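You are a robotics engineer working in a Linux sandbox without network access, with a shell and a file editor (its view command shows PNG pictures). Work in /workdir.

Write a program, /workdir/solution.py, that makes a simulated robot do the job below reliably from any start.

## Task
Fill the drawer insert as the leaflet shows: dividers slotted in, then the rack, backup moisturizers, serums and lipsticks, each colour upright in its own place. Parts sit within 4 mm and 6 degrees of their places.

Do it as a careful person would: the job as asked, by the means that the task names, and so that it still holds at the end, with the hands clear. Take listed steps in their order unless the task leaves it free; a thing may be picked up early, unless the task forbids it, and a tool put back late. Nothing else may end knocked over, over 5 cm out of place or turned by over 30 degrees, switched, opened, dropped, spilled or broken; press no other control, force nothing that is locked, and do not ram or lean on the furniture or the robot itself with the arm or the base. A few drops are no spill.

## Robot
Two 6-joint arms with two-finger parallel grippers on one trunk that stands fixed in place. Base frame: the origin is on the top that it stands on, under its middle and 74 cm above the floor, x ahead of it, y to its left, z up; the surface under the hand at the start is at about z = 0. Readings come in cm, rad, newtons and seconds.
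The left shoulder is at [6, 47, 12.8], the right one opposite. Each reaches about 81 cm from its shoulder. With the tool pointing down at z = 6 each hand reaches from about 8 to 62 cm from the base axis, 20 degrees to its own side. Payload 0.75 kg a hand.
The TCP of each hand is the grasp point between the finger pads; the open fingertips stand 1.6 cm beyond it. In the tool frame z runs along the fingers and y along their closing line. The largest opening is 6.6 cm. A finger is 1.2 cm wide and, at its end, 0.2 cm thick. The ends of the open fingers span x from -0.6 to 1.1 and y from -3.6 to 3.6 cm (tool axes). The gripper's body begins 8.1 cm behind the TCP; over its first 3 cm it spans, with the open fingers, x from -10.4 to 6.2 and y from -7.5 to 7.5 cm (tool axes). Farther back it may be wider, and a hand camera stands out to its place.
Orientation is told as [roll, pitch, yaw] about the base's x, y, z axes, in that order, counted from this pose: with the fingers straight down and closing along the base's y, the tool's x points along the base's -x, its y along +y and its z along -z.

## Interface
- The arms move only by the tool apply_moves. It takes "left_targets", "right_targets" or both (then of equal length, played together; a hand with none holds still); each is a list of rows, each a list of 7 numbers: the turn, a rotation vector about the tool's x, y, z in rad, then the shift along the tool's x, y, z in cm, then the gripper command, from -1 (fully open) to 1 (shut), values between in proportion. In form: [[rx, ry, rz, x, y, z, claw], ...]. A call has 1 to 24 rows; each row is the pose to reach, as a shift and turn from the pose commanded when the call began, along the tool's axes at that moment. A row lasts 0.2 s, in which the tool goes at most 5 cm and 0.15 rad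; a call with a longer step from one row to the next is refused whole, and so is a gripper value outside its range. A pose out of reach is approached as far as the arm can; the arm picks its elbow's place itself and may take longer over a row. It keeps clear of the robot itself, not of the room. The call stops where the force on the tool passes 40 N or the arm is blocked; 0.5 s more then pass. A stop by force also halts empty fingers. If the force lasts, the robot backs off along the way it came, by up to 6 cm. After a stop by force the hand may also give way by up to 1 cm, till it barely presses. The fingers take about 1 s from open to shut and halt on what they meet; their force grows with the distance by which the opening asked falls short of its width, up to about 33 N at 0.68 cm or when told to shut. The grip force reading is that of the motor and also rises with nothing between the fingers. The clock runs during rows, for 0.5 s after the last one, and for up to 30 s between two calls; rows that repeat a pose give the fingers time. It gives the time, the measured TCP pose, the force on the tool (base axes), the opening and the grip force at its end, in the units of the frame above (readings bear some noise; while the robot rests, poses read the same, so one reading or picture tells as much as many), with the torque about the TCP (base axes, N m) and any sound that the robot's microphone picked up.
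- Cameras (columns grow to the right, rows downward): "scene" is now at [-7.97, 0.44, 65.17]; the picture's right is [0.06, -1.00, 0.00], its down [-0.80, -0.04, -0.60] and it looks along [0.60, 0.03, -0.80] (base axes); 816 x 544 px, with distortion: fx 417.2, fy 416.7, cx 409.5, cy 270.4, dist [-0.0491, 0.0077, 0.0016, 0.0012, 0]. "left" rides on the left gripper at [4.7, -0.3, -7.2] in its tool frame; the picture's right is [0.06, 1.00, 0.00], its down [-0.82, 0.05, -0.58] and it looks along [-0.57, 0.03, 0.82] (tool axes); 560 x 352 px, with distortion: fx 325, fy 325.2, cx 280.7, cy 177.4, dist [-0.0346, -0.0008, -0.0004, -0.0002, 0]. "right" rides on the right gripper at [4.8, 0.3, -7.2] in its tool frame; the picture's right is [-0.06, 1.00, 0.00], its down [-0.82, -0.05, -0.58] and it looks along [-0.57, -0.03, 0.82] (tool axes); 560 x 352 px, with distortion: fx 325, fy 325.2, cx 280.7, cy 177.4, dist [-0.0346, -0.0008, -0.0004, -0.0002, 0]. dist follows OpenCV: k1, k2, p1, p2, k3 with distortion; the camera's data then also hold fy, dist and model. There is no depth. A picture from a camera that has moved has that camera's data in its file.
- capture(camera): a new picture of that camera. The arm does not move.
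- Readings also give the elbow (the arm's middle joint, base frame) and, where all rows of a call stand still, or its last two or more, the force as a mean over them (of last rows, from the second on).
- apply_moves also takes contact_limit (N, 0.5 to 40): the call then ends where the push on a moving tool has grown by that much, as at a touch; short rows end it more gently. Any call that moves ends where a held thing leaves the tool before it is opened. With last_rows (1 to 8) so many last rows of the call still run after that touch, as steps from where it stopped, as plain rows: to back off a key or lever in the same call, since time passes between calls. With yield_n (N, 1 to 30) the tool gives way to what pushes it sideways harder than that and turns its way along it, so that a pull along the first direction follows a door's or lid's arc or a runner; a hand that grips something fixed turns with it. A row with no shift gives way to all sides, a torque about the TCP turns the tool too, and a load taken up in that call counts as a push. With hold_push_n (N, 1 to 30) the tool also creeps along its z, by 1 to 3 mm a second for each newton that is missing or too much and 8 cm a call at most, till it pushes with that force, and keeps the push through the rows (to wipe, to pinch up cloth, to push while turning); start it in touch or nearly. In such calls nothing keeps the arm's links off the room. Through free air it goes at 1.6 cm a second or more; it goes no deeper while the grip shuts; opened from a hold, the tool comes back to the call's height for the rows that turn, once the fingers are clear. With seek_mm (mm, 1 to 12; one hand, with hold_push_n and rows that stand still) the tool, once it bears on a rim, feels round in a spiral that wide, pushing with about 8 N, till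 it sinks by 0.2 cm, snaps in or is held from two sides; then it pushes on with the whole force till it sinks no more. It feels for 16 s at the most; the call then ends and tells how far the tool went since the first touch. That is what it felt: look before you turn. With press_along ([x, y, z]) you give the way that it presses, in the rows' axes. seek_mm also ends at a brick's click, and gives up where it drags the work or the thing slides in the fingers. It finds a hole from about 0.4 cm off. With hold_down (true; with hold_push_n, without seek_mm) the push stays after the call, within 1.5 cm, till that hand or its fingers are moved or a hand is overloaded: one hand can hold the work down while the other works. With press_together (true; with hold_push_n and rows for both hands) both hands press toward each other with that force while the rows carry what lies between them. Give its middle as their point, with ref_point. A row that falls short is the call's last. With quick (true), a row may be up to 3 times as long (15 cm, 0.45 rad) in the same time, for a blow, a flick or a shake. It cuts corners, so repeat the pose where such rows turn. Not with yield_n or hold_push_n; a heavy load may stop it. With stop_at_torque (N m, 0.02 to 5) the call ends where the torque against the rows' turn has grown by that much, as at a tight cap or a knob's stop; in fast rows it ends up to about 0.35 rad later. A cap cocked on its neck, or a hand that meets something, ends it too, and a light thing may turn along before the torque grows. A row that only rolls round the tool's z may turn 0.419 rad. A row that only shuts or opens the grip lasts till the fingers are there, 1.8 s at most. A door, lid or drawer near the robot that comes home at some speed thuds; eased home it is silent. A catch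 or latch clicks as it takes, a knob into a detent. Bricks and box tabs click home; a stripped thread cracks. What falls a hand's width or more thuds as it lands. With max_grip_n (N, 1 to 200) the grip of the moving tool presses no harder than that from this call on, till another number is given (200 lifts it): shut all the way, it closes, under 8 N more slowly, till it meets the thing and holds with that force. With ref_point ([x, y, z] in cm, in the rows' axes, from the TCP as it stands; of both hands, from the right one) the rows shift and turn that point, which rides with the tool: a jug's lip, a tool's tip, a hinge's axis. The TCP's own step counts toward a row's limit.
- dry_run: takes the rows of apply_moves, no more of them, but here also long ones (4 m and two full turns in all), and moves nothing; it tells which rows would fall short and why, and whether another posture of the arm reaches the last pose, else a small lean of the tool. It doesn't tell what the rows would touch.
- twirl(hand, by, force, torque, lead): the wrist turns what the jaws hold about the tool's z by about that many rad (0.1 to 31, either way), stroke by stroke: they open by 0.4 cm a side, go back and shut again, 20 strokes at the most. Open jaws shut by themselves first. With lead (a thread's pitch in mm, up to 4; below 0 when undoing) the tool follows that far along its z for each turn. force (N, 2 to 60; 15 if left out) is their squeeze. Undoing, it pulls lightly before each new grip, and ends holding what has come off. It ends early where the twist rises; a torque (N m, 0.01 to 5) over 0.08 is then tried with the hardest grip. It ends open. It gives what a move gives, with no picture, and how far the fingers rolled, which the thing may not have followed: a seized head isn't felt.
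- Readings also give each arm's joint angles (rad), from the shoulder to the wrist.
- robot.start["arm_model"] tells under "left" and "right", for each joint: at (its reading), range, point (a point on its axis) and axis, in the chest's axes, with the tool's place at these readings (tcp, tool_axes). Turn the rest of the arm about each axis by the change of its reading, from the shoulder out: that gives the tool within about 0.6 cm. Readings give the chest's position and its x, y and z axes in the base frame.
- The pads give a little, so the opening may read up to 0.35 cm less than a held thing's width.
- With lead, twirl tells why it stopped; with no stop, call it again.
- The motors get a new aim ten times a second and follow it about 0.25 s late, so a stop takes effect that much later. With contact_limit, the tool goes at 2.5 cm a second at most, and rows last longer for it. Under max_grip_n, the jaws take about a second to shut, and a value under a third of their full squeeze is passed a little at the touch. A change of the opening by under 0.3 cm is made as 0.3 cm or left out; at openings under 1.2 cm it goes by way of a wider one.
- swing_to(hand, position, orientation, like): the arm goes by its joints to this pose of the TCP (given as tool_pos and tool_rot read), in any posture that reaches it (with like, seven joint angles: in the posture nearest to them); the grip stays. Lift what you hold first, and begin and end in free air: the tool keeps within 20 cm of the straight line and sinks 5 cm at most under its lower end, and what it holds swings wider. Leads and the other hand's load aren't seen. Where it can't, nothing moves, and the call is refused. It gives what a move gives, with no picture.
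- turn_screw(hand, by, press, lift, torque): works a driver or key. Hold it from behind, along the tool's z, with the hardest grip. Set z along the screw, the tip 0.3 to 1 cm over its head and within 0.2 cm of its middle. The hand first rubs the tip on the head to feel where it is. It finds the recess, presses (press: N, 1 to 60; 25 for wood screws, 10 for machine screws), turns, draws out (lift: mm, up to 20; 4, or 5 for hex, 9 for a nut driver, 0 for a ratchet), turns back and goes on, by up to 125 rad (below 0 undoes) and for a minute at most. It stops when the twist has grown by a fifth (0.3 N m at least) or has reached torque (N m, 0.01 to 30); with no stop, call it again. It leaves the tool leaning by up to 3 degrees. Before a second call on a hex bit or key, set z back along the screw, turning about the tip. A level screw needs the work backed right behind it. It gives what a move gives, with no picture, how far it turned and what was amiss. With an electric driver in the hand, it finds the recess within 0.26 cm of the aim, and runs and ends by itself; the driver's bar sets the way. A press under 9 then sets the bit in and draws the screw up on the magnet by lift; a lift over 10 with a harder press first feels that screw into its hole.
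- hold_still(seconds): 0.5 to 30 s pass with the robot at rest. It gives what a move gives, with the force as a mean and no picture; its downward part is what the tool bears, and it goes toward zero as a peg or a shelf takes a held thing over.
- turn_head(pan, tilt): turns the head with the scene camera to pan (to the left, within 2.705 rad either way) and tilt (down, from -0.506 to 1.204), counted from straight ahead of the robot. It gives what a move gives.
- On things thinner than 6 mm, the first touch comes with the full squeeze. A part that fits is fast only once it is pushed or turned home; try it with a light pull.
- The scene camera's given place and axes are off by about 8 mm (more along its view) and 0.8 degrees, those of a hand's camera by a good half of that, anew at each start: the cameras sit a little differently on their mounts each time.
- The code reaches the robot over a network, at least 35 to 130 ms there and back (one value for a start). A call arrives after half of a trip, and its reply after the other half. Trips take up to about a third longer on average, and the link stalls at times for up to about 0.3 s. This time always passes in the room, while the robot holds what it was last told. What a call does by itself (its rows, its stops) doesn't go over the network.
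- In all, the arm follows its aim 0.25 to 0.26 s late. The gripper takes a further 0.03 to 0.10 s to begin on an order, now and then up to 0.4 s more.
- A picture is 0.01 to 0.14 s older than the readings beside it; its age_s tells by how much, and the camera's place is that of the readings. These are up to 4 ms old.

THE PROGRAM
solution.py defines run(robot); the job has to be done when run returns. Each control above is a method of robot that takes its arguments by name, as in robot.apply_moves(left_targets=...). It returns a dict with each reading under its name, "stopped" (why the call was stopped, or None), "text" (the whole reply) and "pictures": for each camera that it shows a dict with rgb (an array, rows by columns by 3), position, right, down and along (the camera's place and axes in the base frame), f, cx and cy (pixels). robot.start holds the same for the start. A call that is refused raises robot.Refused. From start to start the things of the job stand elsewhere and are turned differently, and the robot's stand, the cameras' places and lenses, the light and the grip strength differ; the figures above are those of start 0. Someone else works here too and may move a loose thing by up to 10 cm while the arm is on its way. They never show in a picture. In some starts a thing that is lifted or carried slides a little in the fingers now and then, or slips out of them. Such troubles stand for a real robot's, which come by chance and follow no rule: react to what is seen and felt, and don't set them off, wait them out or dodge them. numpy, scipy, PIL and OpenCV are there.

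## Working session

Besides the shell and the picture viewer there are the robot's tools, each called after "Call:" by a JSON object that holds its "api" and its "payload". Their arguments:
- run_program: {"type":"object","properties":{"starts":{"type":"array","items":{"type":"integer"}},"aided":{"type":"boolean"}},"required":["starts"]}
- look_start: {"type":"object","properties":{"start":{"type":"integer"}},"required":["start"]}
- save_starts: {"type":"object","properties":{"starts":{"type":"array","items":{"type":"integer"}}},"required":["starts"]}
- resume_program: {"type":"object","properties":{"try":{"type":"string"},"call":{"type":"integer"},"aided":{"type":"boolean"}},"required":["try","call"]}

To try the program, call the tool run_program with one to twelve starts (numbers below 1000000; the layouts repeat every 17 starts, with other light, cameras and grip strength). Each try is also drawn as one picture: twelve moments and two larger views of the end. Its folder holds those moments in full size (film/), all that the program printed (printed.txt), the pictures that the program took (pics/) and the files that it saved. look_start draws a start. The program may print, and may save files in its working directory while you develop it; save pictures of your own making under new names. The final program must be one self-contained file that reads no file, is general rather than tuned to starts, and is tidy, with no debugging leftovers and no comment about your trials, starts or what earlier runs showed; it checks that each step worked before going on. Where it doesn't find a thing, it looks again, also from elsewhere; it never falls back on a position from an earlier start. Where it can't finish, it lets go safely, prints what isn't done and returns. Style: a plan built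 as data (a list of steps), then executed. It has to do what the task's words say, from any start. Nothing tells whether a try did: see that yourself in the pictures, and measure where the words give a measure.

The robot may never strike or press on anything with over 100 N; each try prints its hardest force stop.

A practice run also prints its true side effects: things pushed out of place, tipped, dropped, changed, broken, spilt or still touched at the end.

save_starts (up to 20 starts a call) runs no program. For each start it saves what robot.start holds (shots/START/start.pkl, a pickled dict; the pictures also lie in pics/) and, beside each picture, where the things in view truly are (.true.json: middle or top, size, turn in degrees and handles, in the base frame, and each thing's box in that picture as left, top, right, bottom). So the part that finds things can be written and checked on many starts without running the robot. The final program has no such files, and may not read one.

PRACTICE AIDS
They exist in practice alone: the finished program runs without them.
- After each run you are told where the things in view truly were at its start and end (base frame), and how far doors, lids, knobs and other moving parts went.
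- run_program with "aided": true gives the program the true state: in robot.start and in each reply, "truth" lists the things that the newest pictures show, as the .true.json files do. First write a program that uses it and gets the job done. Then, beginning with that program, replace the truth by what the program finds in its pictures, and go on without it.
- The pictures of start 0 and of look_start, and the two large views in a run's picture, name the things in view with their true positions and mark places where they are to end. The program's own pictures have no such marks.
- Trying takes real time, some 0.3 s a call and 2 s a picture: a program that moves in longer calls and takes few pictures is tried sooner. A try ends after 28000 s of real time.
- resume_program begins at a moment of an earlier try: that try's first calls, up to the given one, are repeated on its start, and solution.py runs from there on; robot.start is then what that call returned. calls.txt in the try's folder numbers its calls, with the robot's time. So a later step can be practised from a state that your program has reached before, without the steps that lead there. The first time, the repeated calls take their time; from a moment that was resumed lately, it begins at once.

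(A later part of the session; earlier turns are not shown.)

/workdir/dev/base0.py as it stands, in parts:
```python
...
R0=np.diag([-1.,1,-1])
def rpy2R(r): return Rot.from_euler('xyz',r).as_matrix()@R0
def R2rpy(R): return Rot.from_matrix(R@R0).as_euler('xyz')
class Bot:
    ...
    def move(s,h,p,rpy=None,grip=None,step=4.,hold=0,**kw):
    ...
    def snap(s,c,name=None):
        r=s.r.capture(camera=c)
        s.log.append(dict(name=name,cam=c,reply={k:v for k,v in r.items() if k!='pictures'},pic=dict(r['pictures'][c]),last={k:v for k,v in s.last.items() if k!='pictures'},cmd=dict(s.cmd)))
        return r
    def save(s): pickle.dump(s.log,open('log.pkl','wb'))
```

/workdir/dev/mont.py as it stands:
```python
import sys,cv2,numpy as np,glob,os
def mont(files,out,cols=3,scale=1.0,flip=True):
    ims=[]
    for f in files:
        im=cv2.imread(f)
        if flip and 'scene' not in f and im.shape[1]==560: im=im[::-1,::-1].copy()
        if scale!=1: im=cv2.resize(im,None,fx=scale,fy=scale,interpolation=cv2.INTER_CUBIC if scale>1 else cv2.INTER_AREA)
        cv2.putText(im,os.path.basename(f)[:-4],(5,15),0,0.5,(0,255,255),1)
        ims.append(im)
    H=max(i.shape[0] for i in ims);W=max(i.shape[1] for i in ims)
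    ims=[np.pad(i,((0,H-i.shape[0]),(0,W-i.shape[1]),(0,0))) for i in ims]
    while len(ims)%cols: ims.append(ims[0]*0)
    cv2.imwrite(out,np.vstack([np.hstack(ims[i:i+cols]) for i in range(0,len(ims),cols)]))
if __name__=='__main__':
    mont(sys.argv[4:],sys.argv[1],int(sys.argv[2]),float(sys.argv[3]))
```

View /workdir/v/a.png

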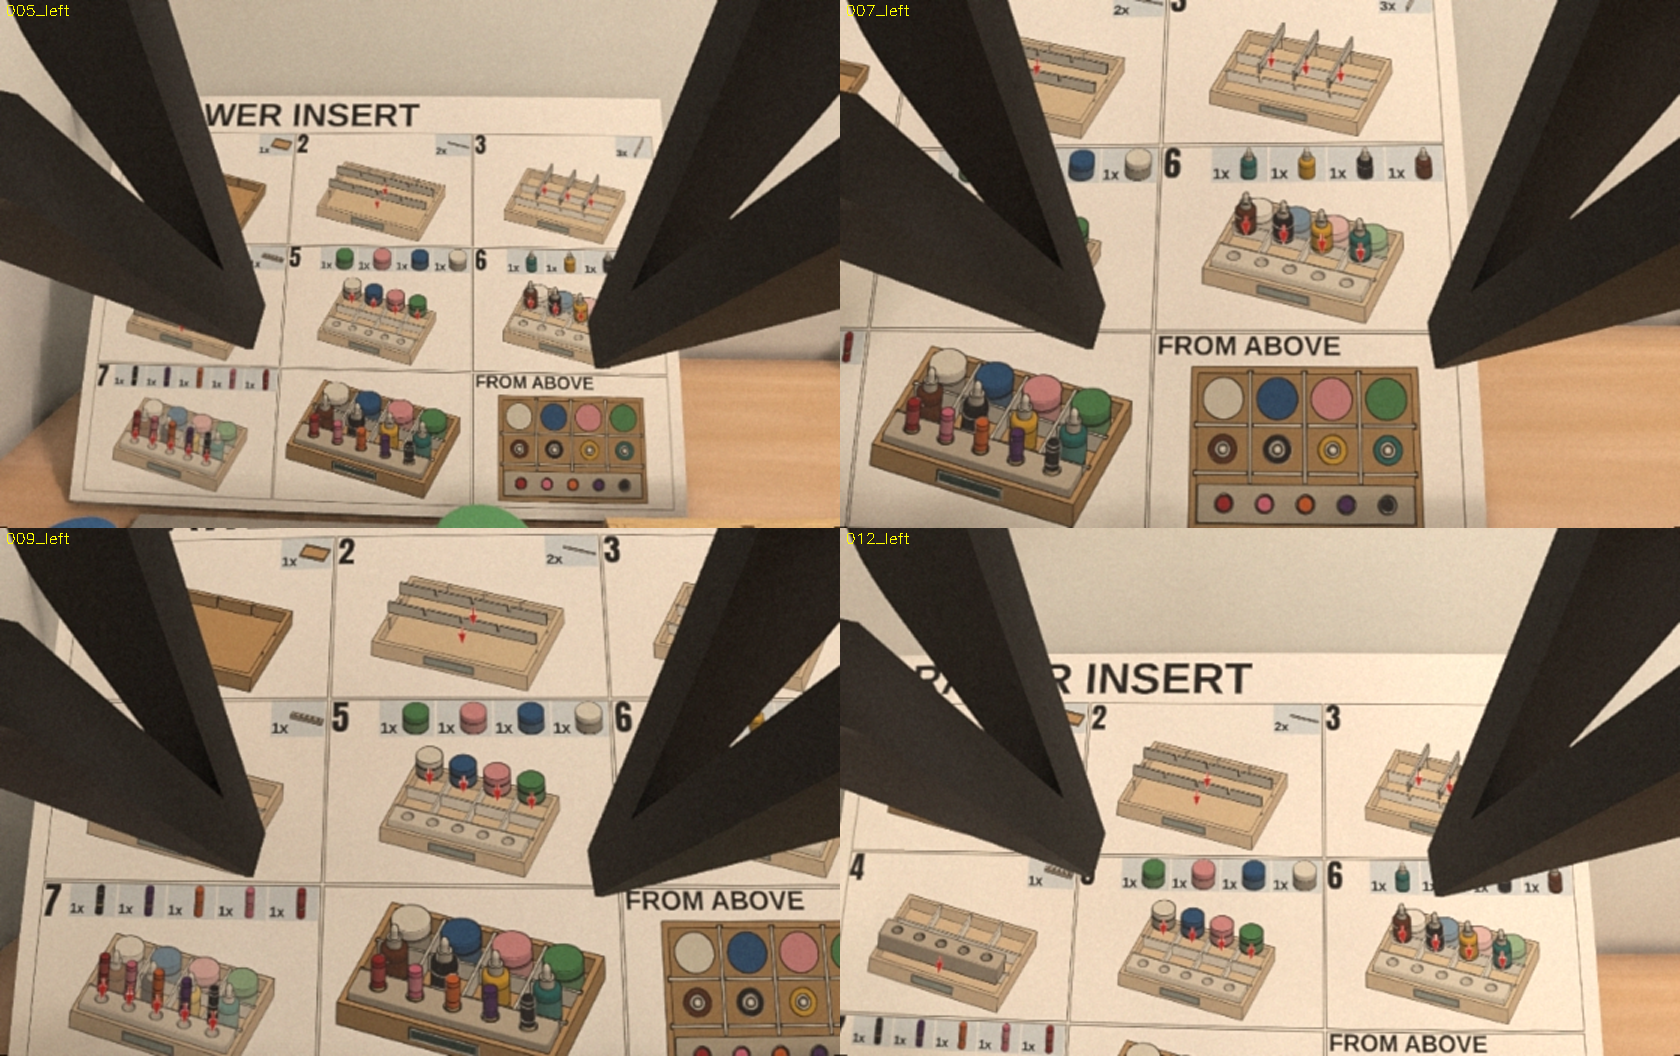

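View /workdir/v/b.png

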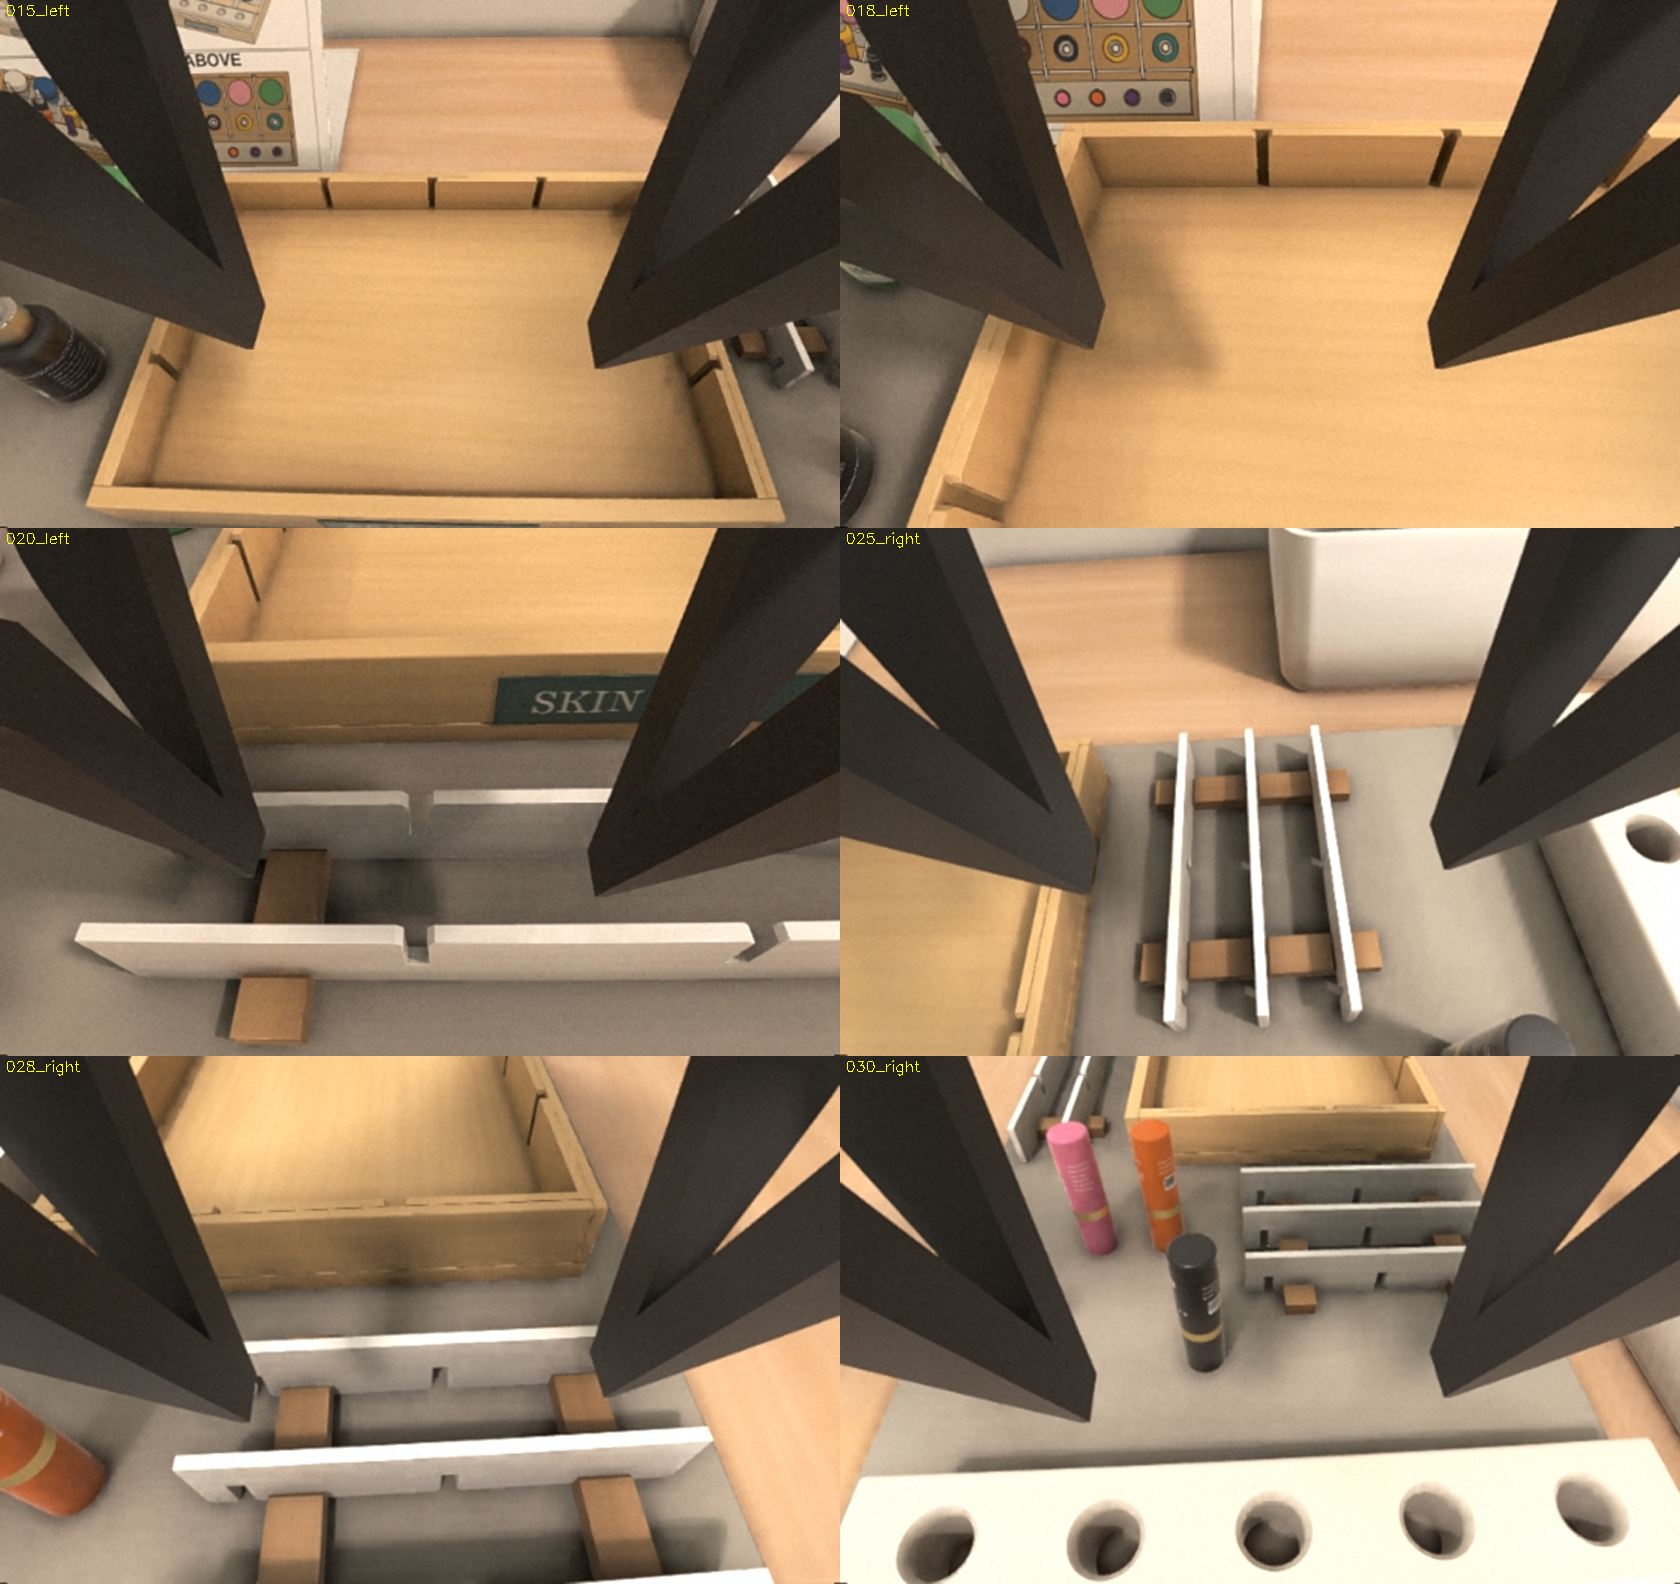

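```bash
cd /workdir
python3 - <<'EOF'
import pickle,numpy as np,sys
sys.path.insert(0,'dev')
from base0 import *
np.set_printoptions(precision=4,suppress=True,linewidth=150)
log=pickle.load(open('runs/003_start2/log.pkl','rb'))
def fk(m,q):
    p=np.array(m['tcp']);R=np.array(m['tool_axes']).T
    for i in range(6,-1,-1):
        if i==2: continue
        a=np.array(m['axis'][i]);c=np.array(m['point'][i])
        Q=Rot.from_rotvec(a/np.linalg.norm(a)*(q[i]-m['at'][i])).as_matrix()
        p=c+Q@(p-c);R=Q@R
    return p,R
for s in (0,1,2,3):
  st=pickle.load(open(f'shots/{s}/start.pkl','rb'))
  for h in('left','right'):
    m=st['arm_model'][h]
    print(s,h,*fk(m,np.zeros(7))[0:1],fk(m,np.zeros(7))[1].ravel(),st['chest position'])
st=pickle.load(open(f'shots/2/start.pkl','rb'))
for h in('left','right'):
    m=st['arm_model'][h]
    for i in range(7):
        if i==2: continue
        p=np.array(m['point'][i]);a=np.array(m['axis'][i])
        for j in range(i-1,-1,-1):
            if j==2: continue
            aj=np.array(m['axis'][j]);c=np.array(m['point'][j]);Q=Rot.from_rotvec(-aj*m['at'][j]).as_matrix();p=c+Q@(p-c);a=Q@a
        print(h,i,p,a)
for e in log:
    h=e['cam']
    if h=='scene': continue
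    p,R=fk(st['arm_model'][h],e['last'][h+'_joint angles'])
    p=p+[0,0,12.8]
    Rr=rpy2R(e['last'][h+'_tool_rot']);pr=np.array(e['last'][h+'_tool_pos'])
    Rc=np.array([e['pic'][k] for k in('right','down','along')]).T
    print(h,p-pr,Rot.from_matrix(R@Rr.T).as_rotvec(),Rr.T@(e['pic']['position']-pr),Rot.from_matrix(Rr.T@Rc).as_rotvec(),e['last']['chest position'])
for s in range(17):
    st=pickle.load(open(f'shots/{s}/start.pkl','rb'))
    o=[]
    for h in('left','right'):
        Rr=rpy2R(st[h+'_tool_rot']);pr=np.array(st[h+'_tool_pos']);pic=st['pictures'][h]
        Rc=np.array([pic[k] for k in('right','down','along')]).T
        o+=[np.round(Rr.T@(pic['position']-pr),2),np.round(Rot.from_matrix(Rr.T@Rc).as_rotvec(),3),pic['f']]
    print(s,*o,st['pictures']['scene']['f'],st['pictures']['scene']['position'])
EOF
```

```text
0 left [11.9537 46.999  79.97  ] [ 1.      0.0008 -0.0008 -0.0008  1.     -0.      0.0008 -0.      1.    ] [-0.02, 0.02, 12.8]
0 right [ 11.951  -47.0016  79.9789] [ 1.     -0.0007 -0.0008  0.0006  1.      0.0001  0.0009 -0.      1.    ] [-0.02, 0.02, 12.8]
1 left [11.9418 46.9987 79.9707] [ 1.      0.0007 -0.0009 -0.0007  1.     -0.0001  0.0009  0.0001  1.    ] [-0.0, 0.01, 12.8]
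1 right [ 11.9466 -47.0015  79.9771] [ 1.     -0.0008 -0.0007  0.0009  1.     -0.0001  0.0007  0.0001  1.    ] [-0.0, 0.01, 12.8]
2 left [11.9421 47.003  79.9783] [ 1.      0.0007 -0.0009 -0.0007  1.      0.0002  0.0008 -0.0001  1.    ] [0.01, 0.01, 12.79]
2 right [ 11.9495 -47.0027  79.9789] [ 1.     -0.0008 -0.0008  0.0009  1.     -0.      0.0008 -0.      1.    ] [0.01, 0.01, 12.79]
3 left [11.9513 46.9971 79.9933] [ 1.      0.0008 -0.0008 -0.0009  1.     -0.      0.0009  0.      1.    ] [-0.01, -0.01, 12.8]
3 right [ 11.9391 -47.0061  79.9908] [ 1.     -0.0009 -0.0007  0.0009  1.     -0.      0.0007  0.0001  1.    ] [-0.01, -0.01, 12.8]
left 0 [ 6.  47.  -4.8] [ 0.  0. -1.]
left 1 [ 6. 47.  0.] [0.0001 1.     0.    ]
left 3 [11.9573 46.9987 30.0066] [0.0001 1.     0.    ]
left 4 [11.9641 47.0006 50.0055] [ 0.0001 -0.0001 -1.    ]
left 5 [11.9576 47.0015 60.0063] [-0.      1.     -0.0001]
left 6 [11.9574 46.9969 70.4774] [ 0.0001 -0.0002 -1.    ]
right 0 [  6.  -47.   -4.8] [0. 0. 1.]
right 1 [  6. -47.   0.] [0. 1. 0.]
right 3 [ 11.9548 -47.0017  30.007 ] [ 0.  1. -0.]
right 4 [ 11.9588 -47.0014  50.0034] [ 0. -0.  1.]
right 5 [ 11.9618 -46.999   60.0059] [-0.0001  1.      0.    ]
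right 6 [ 11.9598 -46.9987  70.4775] [-0.0001 -0.      1.    ]
left [ 0.0258 -0.0248  0.0579] [-0.0011 -0.0012  0.    ] [ 4.6616 -0.4561 -7.1132] [-0.4952 -0.463   1.4605] [0.01, 0.01, 12.79]
left [0.0222 0.0399 0.0077] [0.0009 0.0004 0.0004] [ 4.6806 -0.485  -7.176 ] [-0.492  -0.4609  1.4587] [0.01, 0.01, 12.79]
left [ 0.014  -0.0033  0.047 ] [-0.0008 -0.0015 -0.0001] [ 4.7416 -0.4612 -7.1916] [-0.4902 -0.4611  1.4577] [0.01, 0.01, 12.79]
left [ 0.0234 -0.0115  0.0241] [-0.0013 -0.     -0.0004] [ 4.6413 -0.4674 -7.2041] [-0.4918 -0.4605  1.458 ] [0.01, 0.01, 12.79]
left [ 0.0187  0.0133 -0.0757] [ 0.0022 -0.0001  0.0013] [ 4.7237 -0.5038 -7.2263] [-0.4928 -0.4621  1.4567] [0.01, 0.01, 12.79]
left [-0.0549 -0.0745  0.0254] [-0.0022  0.0001  0.    ] [ 4.7609 -0.4404 -7.1535] [-0.4908 -0.4619  1.4581] [0.01, 0.01, 12.79]
left [-0.0488  0.0234 -0.0321] [ 0.0012  0.0015 -0.0015] [ 4.7473 -0.4169 -7.2092] [-0.4908 -0.4611  1.4582] [0.01, 0.01, 12.79]
right [ 0.0084 -0.0075 -0.0314] [0.0007 0.0005 0.0008] [ 4.6694  0.3306 -7.1489] [-0.4714 -0.4956  1.5737] [0.01, 0.01, 12.79]
right [-0.0353  0.0664 -0.0074] [-0.0002  0.0005  0.0027] [ 4.7007  0.2551 -7.1817] [-0.4689 -0.4976  1.5706] [0.01, 0.01, 12.79]
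right [ 0.0414 -0.0016  0.0113] [-0.0004 -0.0005  0.0017] [ 4.7506  0.2716 -7.2072] [-0.4705 -0.4967  1.5718] [0.01, 0.01, 12.79]
right [ 0.0282 -0.0293  0.0521] [ 0.0016 -0.0002 -0.0003] [ 4.723   0.2498 -7.2632] [-0.4711 -0.5022  1.5708] [0.01, 0.01, 12.79]
right [ 0.0231 -0.0408 -0.0398] [-0.0007  0.0021 -0.001 ] [ 4.76    0.2369 -7.1889] [-0.4703 -0.4978  1.5726] [0.01, 0.01, 12.79]
right [ 0.0173 -0.0349 -0.008 ] [-0.0013  0.0003 -0.001 ] [ 4.7397  0.2754 -7.1928] [-0.4687 -0.4984  1.5727] [0.01, 0.01, 12.79]
0 [ 4.84 -0.43 -7.2 ] [-0.489 -0.463  1.461] 325.0 [ 4.71  0.33 -7.2 ] [-0.47  -0.5    1.576] 325.0 417.2 [-7.97  0.44 65.17]
1 [ 4.64 -0.26 -7.19] [-0.492 -0.461  1.46 ] 325.0 [ 4.76  0.28 -7.16] [-0.471 -0.497  1.575] 325.0 354.9 [-7.85  1.42 65.47]
2 [ 4.74 -0.44 -7.21] [-0.491 -0.461  1.458] 325.0 [ 4.71  0.32 -7.22] [-0.47  -0.496  1.573] 325.0 433.7 [-7.82  0.94 65.42]
3 [ 4.7  -0.16 -7.22] [-0.491 -0.461  1.459] 325.0 [ 4.8   0.26 -7.18] [-0.469 -0.497  1.574] 325.0 392.8 [-8.39 -0.05 64.69]
4 [ 4.65 -0.18 -7.23] [-0.489 -0.461  1.459] 325.0 [ 4.79  0.28 -7.22] [-0.468 -0.498  1.574] 325.0 338.0 [-9.53 -0.1  63.62]
5 [ 4.84 -0.21 -7.17] [-0.488 -0.462  1.461] 325.0 [ 4.75  0.26 -7.17] [-0.468 -0.498  1.576] 325.0 380.2 [-8.47  0.64 64.63]
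6 [ 4.82 -0.38 -7.21] [-0.49  -0.463  1.459] 325.0 [ 4.7   0.28 -7.19] [-0.468 -0.499  1.574] 325.0 382.4 [-9.64  0.48 63.54]
7 [ 4.93 -0.34 -7.22] [-0.491 -0.46   1.459] 325.0 [ 4.74  0.26 -7.2 ] [-0.47  -0.499  1.574] 325.0 445.0 [-8.72  0.76 64.38]
8 [ 4.65 -0.39 -7.22] [-0.49  -0.459  1.458] 325.0 [ 4.76  0.29 -7.19] [-0.47  -0.497  1.572] 325.0 373.6 [-8.71  0.29 64.36]
9 [ 4.92 -0.31 -7.19] [-0.49  -0.461  1.46 ] 325.0 [ 4.76  0.26 -7.2 ] [-0.469 -0.497  1.575] 325.0 380.0 [-7.69  1.08 65.62]
10 [ 4.6  -0.33 -7.2 ] [-0.492 -0.464  1.459] 325.0 [ 4.77  0.32 -7.2 ] [-0.469 -0.499  1.574] 325.0 387.3 [-8.87  0.76 64.23]
11 [ 4.64 -0.4  -7.17] [-0.489 -0.464  1.46 ] 325.0 [ 4.76  0.33 -7.18] [-0.469 -0.5    1.574] 325.0 424.8 [-8.85  0.67 64.24]
12 [ 4.86 -0.34 -7.2 ] [-0.489 -0.462  1.457] 325.0 [ 4.71  0.26 -7.21] [-0.469 -0.498  1.572] 325.0 351.9 [-8.32  0.79 64.8 ]
13 [ 4.89 -0.42 -7.22] [-0.492 -0.463  1.462] 325.0 [ 4.69  0.31 -7.18] [-0.469 -0.499  1.576] 325.0 396.9 [-8.88  0.88 64.23]
14 [ 4.69 -0.17 -7.18] [-0.492 -0.462  1.459] 325.0 [ 4.78  0.28 -7.18] [-0.47  -0.498  1.575] 325.0 423.6 [-8.02  0.22 65.11]
15 [ 4.75 -0.1  -7.2 ] [-0.492 -0.464  1.462] 325.0 [ 4.76  0.26 -7.19] [-0.471 -0.501  1.575] 325.0 365.7 [-7.96 -0.91 65.25]
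16 [ 4.77 -0.44 -7.19] [-0.491 -0.464  1.46 ] 325.0 [ 4.72  0.31 -7.21] [-0.47  -0.499  1.575] 325.0 417.1 [-8.7   1.18 64.46]
```

```bash
cd /workdir; cat >> dev/base0.py <<'EOF'
def Rz(a): c,s=np.cos(a),np.sin(a); return np.array([[c,-s,0],[s,c,0],[0,0,1.]])
def Ry(a): c,s=np.cos(a),np.sin(a); return np.array([[c,0,s],[0,1.,0],[-s,0,c]])
def Rx(a): c,s=np.cos(a),np.sin(a); return np.array([[1.,0,0],[0,c,-s],[0,s,c]])
SH={'left':np.array([6,47,12.8]),'right':np.array([6,-47,12.8])}
def canon(h,q):
    q=np.array(q,float)[[0,1,3,4,5,6]]
    return q*([-1,1,1,-1,1,-1] if h=='left' else 1)
def fk(h,q):
    R1=Rz(q[0])@Ry(q[1]);R2=R1@Ry(q[2]);R=R2@Rz(q[3])@Ry(q[4])@Rz(q[5])
    return SH[h]+R1@[5.955,0,30.]+R2@[0,0,30.]+R@[0,0,19.975],R
def ik(h,p,R):
    w=p-R[:,2]*19.975-SH[h];q0=np.arctan2(w[1],w[0]);r=np.hypot(w[0],w[1]);d=np.hypot(r,w[2])
    a=np.hypot(5.955,30);off=np.arctan2(5.955,30)
    c=(d*d-a*a-900)/(60*a)
    if abs(c)>1: return None
    e=np.arccos(c);q1=np.arctan2(r,w[2])-np.arctan2(30*np.sin(e),a+30*np.cos(e))-off;q2=e+off
    M=(Rz(q0)@Ry(q1+q2)).T@R
    return np.array([q0,q1,q2,np.arctan2(M[1,2],M[0,2]),np.arccos(np.clip(M[2,2],-1,1)),np.arctan2(M[2,1],-M[2,0])])
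EOF
cat dev/base0.py > solution.py; cat >> solution.py <<'EOF'
def run(robot):
    b=Bot(robot); rng=np.random.default_rng(int(abs(robot.start['left_tool_pos'][0])*100))
    hist=[]
    def mv(h,*a,**k):
        r=b.move(h,*a,**k); hist.append((h,b.cmd[h],{k:v for k,v in r.items() if k not in('pictures','text','truth')}))
    print(robot.dry_run(left_targets=[[0,0,0,0,0,-5,-1],[0,0,0,-60,0,-5,-1]]))
    mv('right',[25,-40,32],[0,0,0]); mv('left',[25,42,32],[0,0,0]); b.snap('scene')
    for h,sg in(('left',1),('right',-1)):
        mv(h,[20,18*sg,26],[0,0,0])
        mv(h,[4,20*sg,14],[0,0,0]);
        for g in(-1,-.3,.3,.8,-1):
            mv(h,[4,20*sg,14],grip=g,hold=5); b.snap(h,'finger')
        mv(h,[20,18*sg,26],[0,0,0])
        n=0
        while n<22:
            yaw=rng.uniform(-1.7,.5)*sg; lean=rng.uniform(-.15,.6); roll=rng.normal()*.08
            R=Rz(yaw)@Ry(-lean)@Rx(roll)@R0
            tgt=np.array([39.7,5.4,2])+rng.normal(size=3)*[3,4,0]
            along=R@[-.57,0,.82]; cam=tgt-along*rng.uniform(20,36)
            p=cam-R@[4.7,0,-7.2]
            q=ik(h,p,R)
            if q is None or q[2]<.6 or q[4]>2.1 or p[2]<14 or p[0]>46: continue
            mv(h,p,R2rpy(R)); b.snap(h,'insert'); n+=1
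        mv(h,[30,18*sg,26],[0,0,0]); mv(h,[25,42*sg,32],[0,0,0])
    b.save(); pickle.dump(hist,open('hist.pkl','wb'))
EOF
```

```text
(no output)
```

Call:
{"api": "run_program", "payload": {"starts": [1,3,5]}}

```text
start 1: the program ran to its end; ended at 135 s after 122 calls; force stops 0; side effects: none; picture: runs/004_start1/film.png
truly, at the start (base frame, cm): drawer insert middle [39.7, 5.4, 2.8], turned -90.0 degrees; long divider middle [25.2, 5.4, 2.3], turned -90.0 degrees; long divider middle [21.8, 5.4, 2.3], turned -90.0 degrees; short divider middle [43.6, -14.1, 2.3], turned 0.0 degrees; short divider middle [43.6, -17.6, 2.3], turned 0.0 degrees; short divider middle [43.6, -21.1, 2.3], turned 0.0 degrees; backup moisturizer middle [37.9, 27.6, 3.3], turned -117.0 degrees; backup moisturizer middle [36.6, 46.6, 3.3], turned 123.0 degrees; backup moisturizer middle [37.7, 36.8, 3.3], turned -81.0 degrees; backup moisturizer middle [47.1, 27.4, 3.3], turned -63.0 degrees; face serum middle [24.1, 34.6, 5.4], turned -1.0 degrees; face serum middle [29.5, 25.4, 5.4], turned -83.0 degrees; face serum middle [46.4, 47.0, 5.4], turned -145.0 degrees; face serum middle [11.0, 23.6, 4.5], turned 17.0 degrees; lipstick rack middle [36.9, -34.4, 3.0], turned 0.0 degrees; lipstick middle [15.2, 9.5, 3.7], turned 80.0 degrees
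truly, at the end (base frame, cm): drawer insert middle [39.7, 5.4, 2.8], turned -90.0 degrees; long divider middle [25.2, 5.4, 2.3], turned -90.0 degrees; long divider middle [21.8, 5.4, 2.3], turned -90.0 degrees; short divider middle [43.6, -14.1, 2.3], turned 0.0 degrees; short divider middle [43.6, -17.6, 2.3], turned 0.0 degrees; short divider middle [43.6, -21.1, 2.3], turned 0.0 degrees; backup moisturizer middle [37.9, 27.6, 3.3], turned -117.0 degrees; backup moisturizer middle [36.6, 46.6, 3.3], turned 123.0 degrees; backup moisturizer middle [37.7, 36.8, 3.3], turned -81.0 degrees; backup moisturizer middle [47.1, 27.4, 3.3], turned -63.0 degrees; face serum middle [24.1, 34.6, 5.4], turned -1.0 degrees; face serum middle [29.5, 25.4, 5.4], turned -83.0 degrees; face serum middle [46.4, 47.0, 5.4], turned -145.0 degrees; face serum middle [11.0, 23.6, 4.5], turned 17.0 degrees; lipstick rack middle [36.9, -34.4, 3.0], turned 0.0 degrees; lipstick middle [15.2, 9.5, 3.7], turned 80.0 degrees
6 -0.131  0.012] got [30.27  1.88 15.59] [-0.047 -0.134  0.014] F [-8.1, -19.3, -6.2] None [] 1.65
right cmd [36.14 -9.3  18.28] [-0.032 -0.261  1.431] got [36.22 -9.24 17.7 ] [-0.028 -0.253  1.428] F [10.9, 13.7, 2.1] None [] 2.19
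right cmd [18.36  0.75 16.95] [-0.104 -0.343  0.495] got [18.16  0.61 17.04] [-0.101 -0.349  0.502] F [-1.4, -14.2, -4.5] None [] 1.6
right cmd [28.32  2.84 14.8 ] [ 0.137 -0.082  0.009] got [28.45  2.59 14.98] [ 0.138 -0.091  0.009] F [-7.2, -17.5, -4.9] None [] 1.19
right cmd [ 35.66 -11.43  15.14] [ 0.01  -0.304  1.071] got [ 35.72 -11.39  14.68] [ 0.011 -0.295  1.07 ] F [9.6, 11.2, 2.7] None [] 1.77
right cmd [22.88  1.82 20.03] [-0.081 -0.119  0.009] got [22.86  1.63 20.18] [-0.075 -0.126  0.016] F [-5.3, -19.1, -7.7] None [] 1.86
right cmd [ 31.02 -11.64  22.23] [ 0.002 -0.012  1.087] got [ 31.09 -11.49  21.83] [ 0.002 -0.007  1.08 ] F [9.3, 12.2, 2.8] None [] 1.83
right cmd [ 35.41 -10.    18.01] [ 0.06  -0.184  1.349] got [ 35.35 -10.14  18.79] [ 0.052 -0.192  1.344] F [0.6, 1.7, 4.3] None [] 1.02
right cmd [27.1  -1.97 16.93] [-0.098 -0.007  0.665] got [26.9  -2.07 17.26] [-0.096 -0.011  0.669] F [-6.8, -14.6, -5.2] None [] 1.55
right cmd [17.43 -0.56 20.62] [-0.03  -0.149  0.447] got [17.21 -0.32 19.81] [-0.047 -0.143  0.454] F [3.5, 18.9, 5.3] None [] 1.0
right cmd [20.18  2.4  17.92] [ 0.078 -0.302  0.011] got [20.05  2.08 18.29] [ 0.078 -0.305  0.007] F [-0.6, -6.8, 0.4] None [] 1.1
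right cmd [ 40.66 -10.11  17.06] [ 0.009 -0.025  1.688] got [ 40.61 -10.15  17.21] [ 0.007 -0.031  1.688] F [-12.0, -12.8, -5.9] None [] 2.51
right cmd [ 32.47 -15.75  17.97] [ 0.076 -0.273  1.254] got [ 32.54 -15.62  17.61] [ 0.075 -0.267  1.264] F [8.9, 8.7, 2.5] None [] 1.23
right cmd [ 35.34 -10.93  18.11] [-0.003 -0.113  1.235] got [ 35.09 -11.19  18.1 ] [ 0.003 -0.12   1.241] F [-8.2, -9.3, -4.6] None [] 0.84
right cmd [29.66 -6.04 19.61] [ 0.035 -0.125  1.182] got [29.34 -6.13 19.67] [ 0.032 -0.129  1.192] F [-7.8, -11.9, -5.5] None [] 0.84
right cmd [21.13 -6.77 22.81] [ 0.028 -0.068  0.404] got [21.26 -6.56 22.23] [ 0.021 -0.066  0.405] F [3.5, 10.0, -0.6] None [] 1.51
right cmd [27.18 -4.96 15.82] [-0.102 -0.046  0.135] got [26.81 -5.08 16.19] [-0.1   -0.052  0.138] F [-6.1, -13.9, -4.7] None [] 1.06
right cmd [ 30 -18  26] [0. 0. 0.] got [ 29.97 -17.88  25.65] [ 0.    -0.002  0.   ] F [8.0, 10.0, 3.7] None [] 1.4
right cmd [ 25 -42  32] [0. 0. 0.] got [ 25.03 -42.1   31.96] [ 0.014 -0.005  0.   ] F [6.7, 1.3, 4.8] None [] 1.7

start 3: the program ran to its end; ended at 126 s after 122 calls; force stops 0; side effects: none; picture: runs/004_start3/film.png
truly, at the start (base frame, cm): drawer insert middle [39.7, 5.4, 2.8], turned -90.0 degrees; long divider middle [25.2, 5.4, 2.3], turned -90.0 degrees; long divider middle [21.8, 5.4, 2.3], turned -90.0 degrees; short divider middle [43.6, -14.1, 2.3], turned 0.0 degrees; short divider middle [43.6, -17.6, 2.3], turned 0.0 degrees; short divider middle [43.6, -21.1, 2.3], turned 0.0 degrees; backup moisturizer middle [23.6, 47.8, 3.3], turned 9.0 degrees; backup moisturizer middle [37.7, 30.5, 3.3], turned 9.0 degrees; backup moisturizer middle [42.1, 47.6, 3.3], turned -87.0 degrees; backup moisturizer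 middle [41.1, 38.0, 3.3], turned -92.0 degrees; face serum middle [13.5, 26.3, 1.8], turned -91.0 degrees; face serum middle [44.3, 25.8, 5.4], turned 167.0 degrees; face serum middle [31.6, 44.8, 5.4], turned -118.0 degrees; face serum middle [15.7, 18.8, 4.5], turned 167.0 degrees; lipstick rack middle [28.6, -36.0, 3.0], turned -6.0 degrees; lipstick middle [25.5, -21.5, 4.6], turned -10.0 degrees
truly, at the end (base frame, cm): drawer insert middle [39.7, 5.4, 2.8], turned -90.0 degrees; long divider middle [25.2, 5.4, 2.3], turned -90.0 degrees; long divider middle [21.8, 5.4, 2.3], turned -90.0 degrees; short divider middle [43.6, -14.1, 2.3], turned 0.0 degrees; short divider middle [43.6, -17.6, 2.3], turned 0.0 degrees; short divider middle [43.6, -21.1, 2.3], turned 0.0 degrees; backup moisturizer middle [23.6, 47.8, 3.3], turned 9.0 degrees; backup moisturizer middle [37.7, 30.5, 3.3], turned 9.0 degrees; backup moisturizer middle [42.1, 47.6, 3.3], turned -87.0 degrees; backup moisturizer middle [41.1, 38.0, 3.3], turned -92.0 degrees; face serum middle [13.5, 26.3, 1.8], turned -91.0 degrees; face serum middle [44.3, 25.8, 5.4], turned 167.0 degrees; face serum middle [31.6, 44.8, 5.4], turned -118.0 degrees; face serum middle [15.7, 18.8, 4.5], turned 167.0 degrees; lipstick rack middle [28.6, -36.0, 3.0], turned -6.0 degrees; lipstick middle [25.5, -21.5, 4.6], turned -10.0 degrees
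6 ] [ 0.105 -0.156  0.326] got [26.99 -3.99 19.99] [ 0.093 -0.15   0.339] F [7.0, 17.4, 4.5] None [] 2.12
right cmd [29.96  1.09 15.57] [ 0.134 -0.154  0.1  ] got [29.73  0.95 15.55] [ 0.129 -0.152  0.106] F [-7.4, -15.2, -4.1] None [] 0.84
right cmd [ 30.18 -14.75  16.45] [ 0.068 -0.308  1.34 ] got [ 30.26 -14.7   16.27] [ 0.064 -0.311  1.339] F [7.7, 8.7, 0.1] None [] 1.82
right cmd [32.18 -3.68 14.89] [-0.067 -0.199  0.791] got [32.06 -3.85 15.  ] [-0.066 -0.204  0.794] F [-7.4, -12.5, -3.9] None [] 1.28
right cmd [27.18 -0.11 20.5 ] [ 0.092 -0.066  0.608] got [27.42 -0.42 20.49] [ 0.085 -0.075  0.613] F [-8.7, -16.1, -6.7] None [] 1.07
right cmd [35.7  -6.13 18.02] [-0.076 -0.1    1.326] got [35.72 -6.03 17.13] [-0.068 -0.086  1.323] F [12.0, 16.9, 4.4] None [] 1.54
right cmd [24.37  1.62 19.09] [-0.073 -0.191  0.36 ] got [24.32  1.4  19.07] [-0.073 -0.196  0.366] F [-6.0, -18.9, -7.3] None [] 1.64
right cmd [ 35.89 -10.69  21.52] [-0.008 -0.123  1.486] got [ 35.98 -10.83  20.61] [-0.002 -0.113  1.482] F [2.9, 4.5, -4.0] None [] 1.92
right cmd [26.62 -5.55 20.71] [-0.078 -0.147  0.819] got [26.64 -5.39 20.44] [-0.08  -0.151  0.824] F [5.8, 11.4, 2.8] None [] 1.27
right cmd [ 18.87 -13.32  15.51] [ 0.021 -0.411  0.697] got [ 18.86 -13.03  15.31] [ 0.014 -0.41   0.7  ] F [2.3, 9.9, 2.1] None [] 1.14
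right cmd [27.3  -5.83 23.32] [-0.075 -0.043  0.668] got [27.15 -6.24 23.3 ] [-0.077 -0.049  0.67 ] F [-5.6, -12.4, -5.6] None [] 1.22
right cmd [31.09 -9.23 18.32] [-0.023 -0.106  0.764] got [31.11 -9.4  17.8 ] [-0.033 -0.096  0.763] F [9.7, 14.1, 2.6] None [] 0.81
right cmd [23.76 -7.56 20.65] [-0.027 -0.169  0.735] got [23.93 -7.38 20.38] [-0.033 -0.164  0.744] F [6.0, 14.2, 2.7] None [] 0.8
right cmd [19.22 -7.71 15.09] [ 0.097 -0.338  0.331] got [19.22 -7.79 14.71] [ 0.087 -0.337  0.337] F [4.0, 13.3, 1.6] None [] 1.28
right cmd [ 35.49 -10.89  15.49] [-0.024 -0.206  1.254] got [ 35.32 -11.26  15.74] [-0.025 -0.211  1.255] F [-8.6, -9.7, -3.3] None [] 1.64
right cmd [ 37.59 -10.73  15.61] [-0.021  0.089  1.595] got [ 37.45 -10.92  15.9 ] [-0.021  0.084  1.592] F [-9.6, -12.0, -4.3] None [] 1.16
right cmd [42.47 -9.34 15.37] [ 0.079 -0.316  1.639] got [42.48 -9.65 15.55] [ 0.075 -0.316  1.639] F [-2.9, -1.7, 2.3] None [] 1.22
right cmd [ 30 -18  26] [0. 0. 0.] got [ 30.1  -17.88  25.21] [-0.01   0.007  0.005] F [1.7, 2.8, -4.6] None [] 2.39
right cmd [ 25 -42  32] [0. 0. 0.] got [ 25.04 -41.7   31.74] [ 0.012 -0.005  0.   ] F [6.4, 1.6, 6.5] None [] 1.63

start 5: the program ran to its end; ended at 133 s after 122 calls; force stops 0; side effects: none; picture: runs/004_start5/film.png
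truly, at the start (base frame, cm): drawer insert middle [39.7, 5.4, 2.8], turned -90.0 degrees; long divider middle [25.2, 5.4, 2.3], turned -90.0 degrees; long divider middle [21.8, 5.4, 2.3], turned -90.0 degrees; short divider middle [43.6, -14.1, 2.3], turned 0.0 degrees; short divider middle [43.6, -17.6, 2.3], turned 0.0 degrees; short divider middle [43.6, -21.1, 2.3], turned 0.0 degrees; backup moisturizer middle [28.7, 48.5, 3.3], turned 164.0 degrees; backup moisturizer middle [40.5, 37.5, 3.3], turned 23.0 degrees; backup moisturizer middle [20.5, 43.8, 3.3], turned 163.0 degrees; backup moisturizer middle [47.1, 27.4, 3.3], turned -63.0 degrees; face serum middle [28.9, 39.2, 5.4], turned -69.0 degrees; face serum middle [29.5, 25.4, 5.4], turned -83.0 degrees; face serum middle [39.0, 45.4, 5.4], turned 99.0 degrees; face serum middle [20.4, 29.7, 5.4], turned -85.0 degrees; lipstick rack middle [36.9, -34.4, 3.0], turned 0.0 degrees; lipstick middle [24.9, -26.5, 4.6], turned -141.0 degrees
truly, at the end (base frame, cm): drawer insert middle [39.7, 5.4, 2.8], turned -90.0 degrees; long divider middle [25.2, 5.4, 2.3], turned -90.0 degrees; long divider middle [21.8, 5.4, 2.3], turned -90.0 degrees; short divider middle [43.6, -14.1, 2.3], turned 0.0 degrees; short divider middle [43.6, -17.6, 2.3], turned 0.0 degrees; short divider middle [43.6, -21.1, 2.3], turned 0.0 degrees; backup moisturizer middle [28.7, 48.5, 3.3], turned 164.0 degrees; backup moisturizer middle [40.5, 37.5, 3.3], turned 23.0 degrees; backup moisturizer middle [20.5, 43.8, 3.3], turned 163.0 degrees; backup moisturizer middle [47.1, 27.4, 3.3], turned -63.0 degrees; face serum middle [28.9, 39.2, 5.4], turned -69.0 degrees; face serum middle [29.5, 25.4, 5.4], turned -83.0 degrees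; face serum middle [39.0, 45.4, 5.4], turned 99.0 degrees; face serum middle [20.4, 29.7, 5.4], turned -85.0 degrees; lipstick rack middle [36.9, -34.4, 3.0], turned 0.0 degrees; lipstick middle [24.9, -26.5, 4.6], turned -141.0 degrees
md [26.31 -8.69 19.05] [-0.009 -0.104  0.678] got [26.36 -8.56 18.46] [-0.016 -0.096  0.677] F [7.6, 14.1, 3.1] None [] 1.11
right cmd [ 40.1  -11.96  21.46] [-0.012  0.014  1.453] got [ 40.18 -12.11  21.68] [-0.012  0.005  1.445] F [-12.6, -12.7, -8.2] None [] 1.4
right cmd [15.14  8.26 14.22] [ 0.031 -0.433 -0.13 ] got [14.94  8.17 14.35] [ 0.026 -0.44  -0.119] F [0.1, -22.2, -5.3] None [] 2.32
right cmd [34.23 -1.17 14.14] [ 0.061 -0.01   0.382] got [34.75 -1.59 14.59] [ 0.056 -0.016  0.368] F [-9.9, -17.0, -5.7] None [] 1.48
right cmd [20.13  1.39 20.27] [ 0.023 -0.095  0.17 ] got [19.99  1.2  18.92] [-0.005 -0.089  0.18 ] F [0.9, 3.5, -6.6] None [] 1.19
right cmd [28.52 -5.91 14.46] [ 0.01  -0.248  0.376] got [28.72 -5.82 13.85] [-0.004 -0.239  0.373] F [6.6, 15.3, 0.4] None [] 1.1
right cmd [ 31.27 -15.1   21.28] [-0.068  0.025  1.199] got [ 31.17 -15.04  20.51] [-0.061  0.04   1.199] F [0.9, 1.6, -6.2] None [] 1.66
right cmd [35.12 -0.78 15.71] [-0.121 -0.033  1.248] got [34.98 -0.87 15.86] [-0.122 -0.035  1.25 ] F [-10.3, -18.4, -6.3] None [] 1.23
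right cmd [30.35 -6.25 17.56] [ 0.019 -0.222  0.964] got [30.36 -6.32 17.04] [ 0.011 -0.208  0.972] F [8.9, 12.9, 2.4] None [] 0.98
right cmd [33.79 -8.88 14.63] [-0.018 -0.306  1.25 ] got [33.76 -8.89 14.08] [-0.014 -0.29   1.25 ] F [9.9, 12.2, 0.5] None [] 0.99
right cmd [20.28  1.34 15.11] [-0.137 -0.274  0.067] got [20.17  0.91 15.21] [-0.136 -0.281  0.077] F [-2.7, -17.7, -4.7] None [] 1.94
right cmd [17.93  9.48 15.14] [ 0.126 -0.342 -0.113] got [17.74  9.25 15.19] [ 0.117 -0.347 -0.106] F [-1.5, -22.2, -5.4] None [] 1.03
right cmd [40.77 -7.96 14.71] [-0.054  0.04   1.63 ] got [40.84 -8.01 15.04] [-0.052  0.037  1.621] F [-12.3, -14.6, -6.5] None [] 2.61
right cmd [37.83 -7.49 15.57] [-0.035  0.055  1.055] got [38.07 -7.39 14.69] [-0.035  0.065  1.058] F [14.4, 18.0, 2.1] None [] 1.31
right cmd [18.77  2.53 18.32] [-0.082 -0.259  0.03 ] got [18.57  2.45 18.35] [-0.084 -0.26   0.039] F [-2.0, -19.6, -6.8] None [] 1.72
right cmd [17.75 -3.15 16.05] [-0.021 -0.319  0.443] got [17.65 -3.16 15.52] [-0.042 -0.318  0.445] F [1.9, 16.3, 1.6] None [] 1.32
right cmd [31.16 -4.54 18.4 ] [0.027 0.023 0.722] got [31.37 -4.56 18.55] [0.021 0.016 0.714] F [-8.7, -14.8, -5.4] None [] 1.12
right cmd [ 30 -18  26] [0. 0. 0.] got [ 30.22 -17.56  25.68] [0.    0.004 0.003] F [8.8, 10.3, 3.5] None [] 1.6
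right cmd [ 25 -42  32] [0. 0. 0.] got [ 25.1  -42.    32.02] [ 0.01  -0.006  0.   ] F [6.8, 2.8, 5.1] None [] 1.54
```

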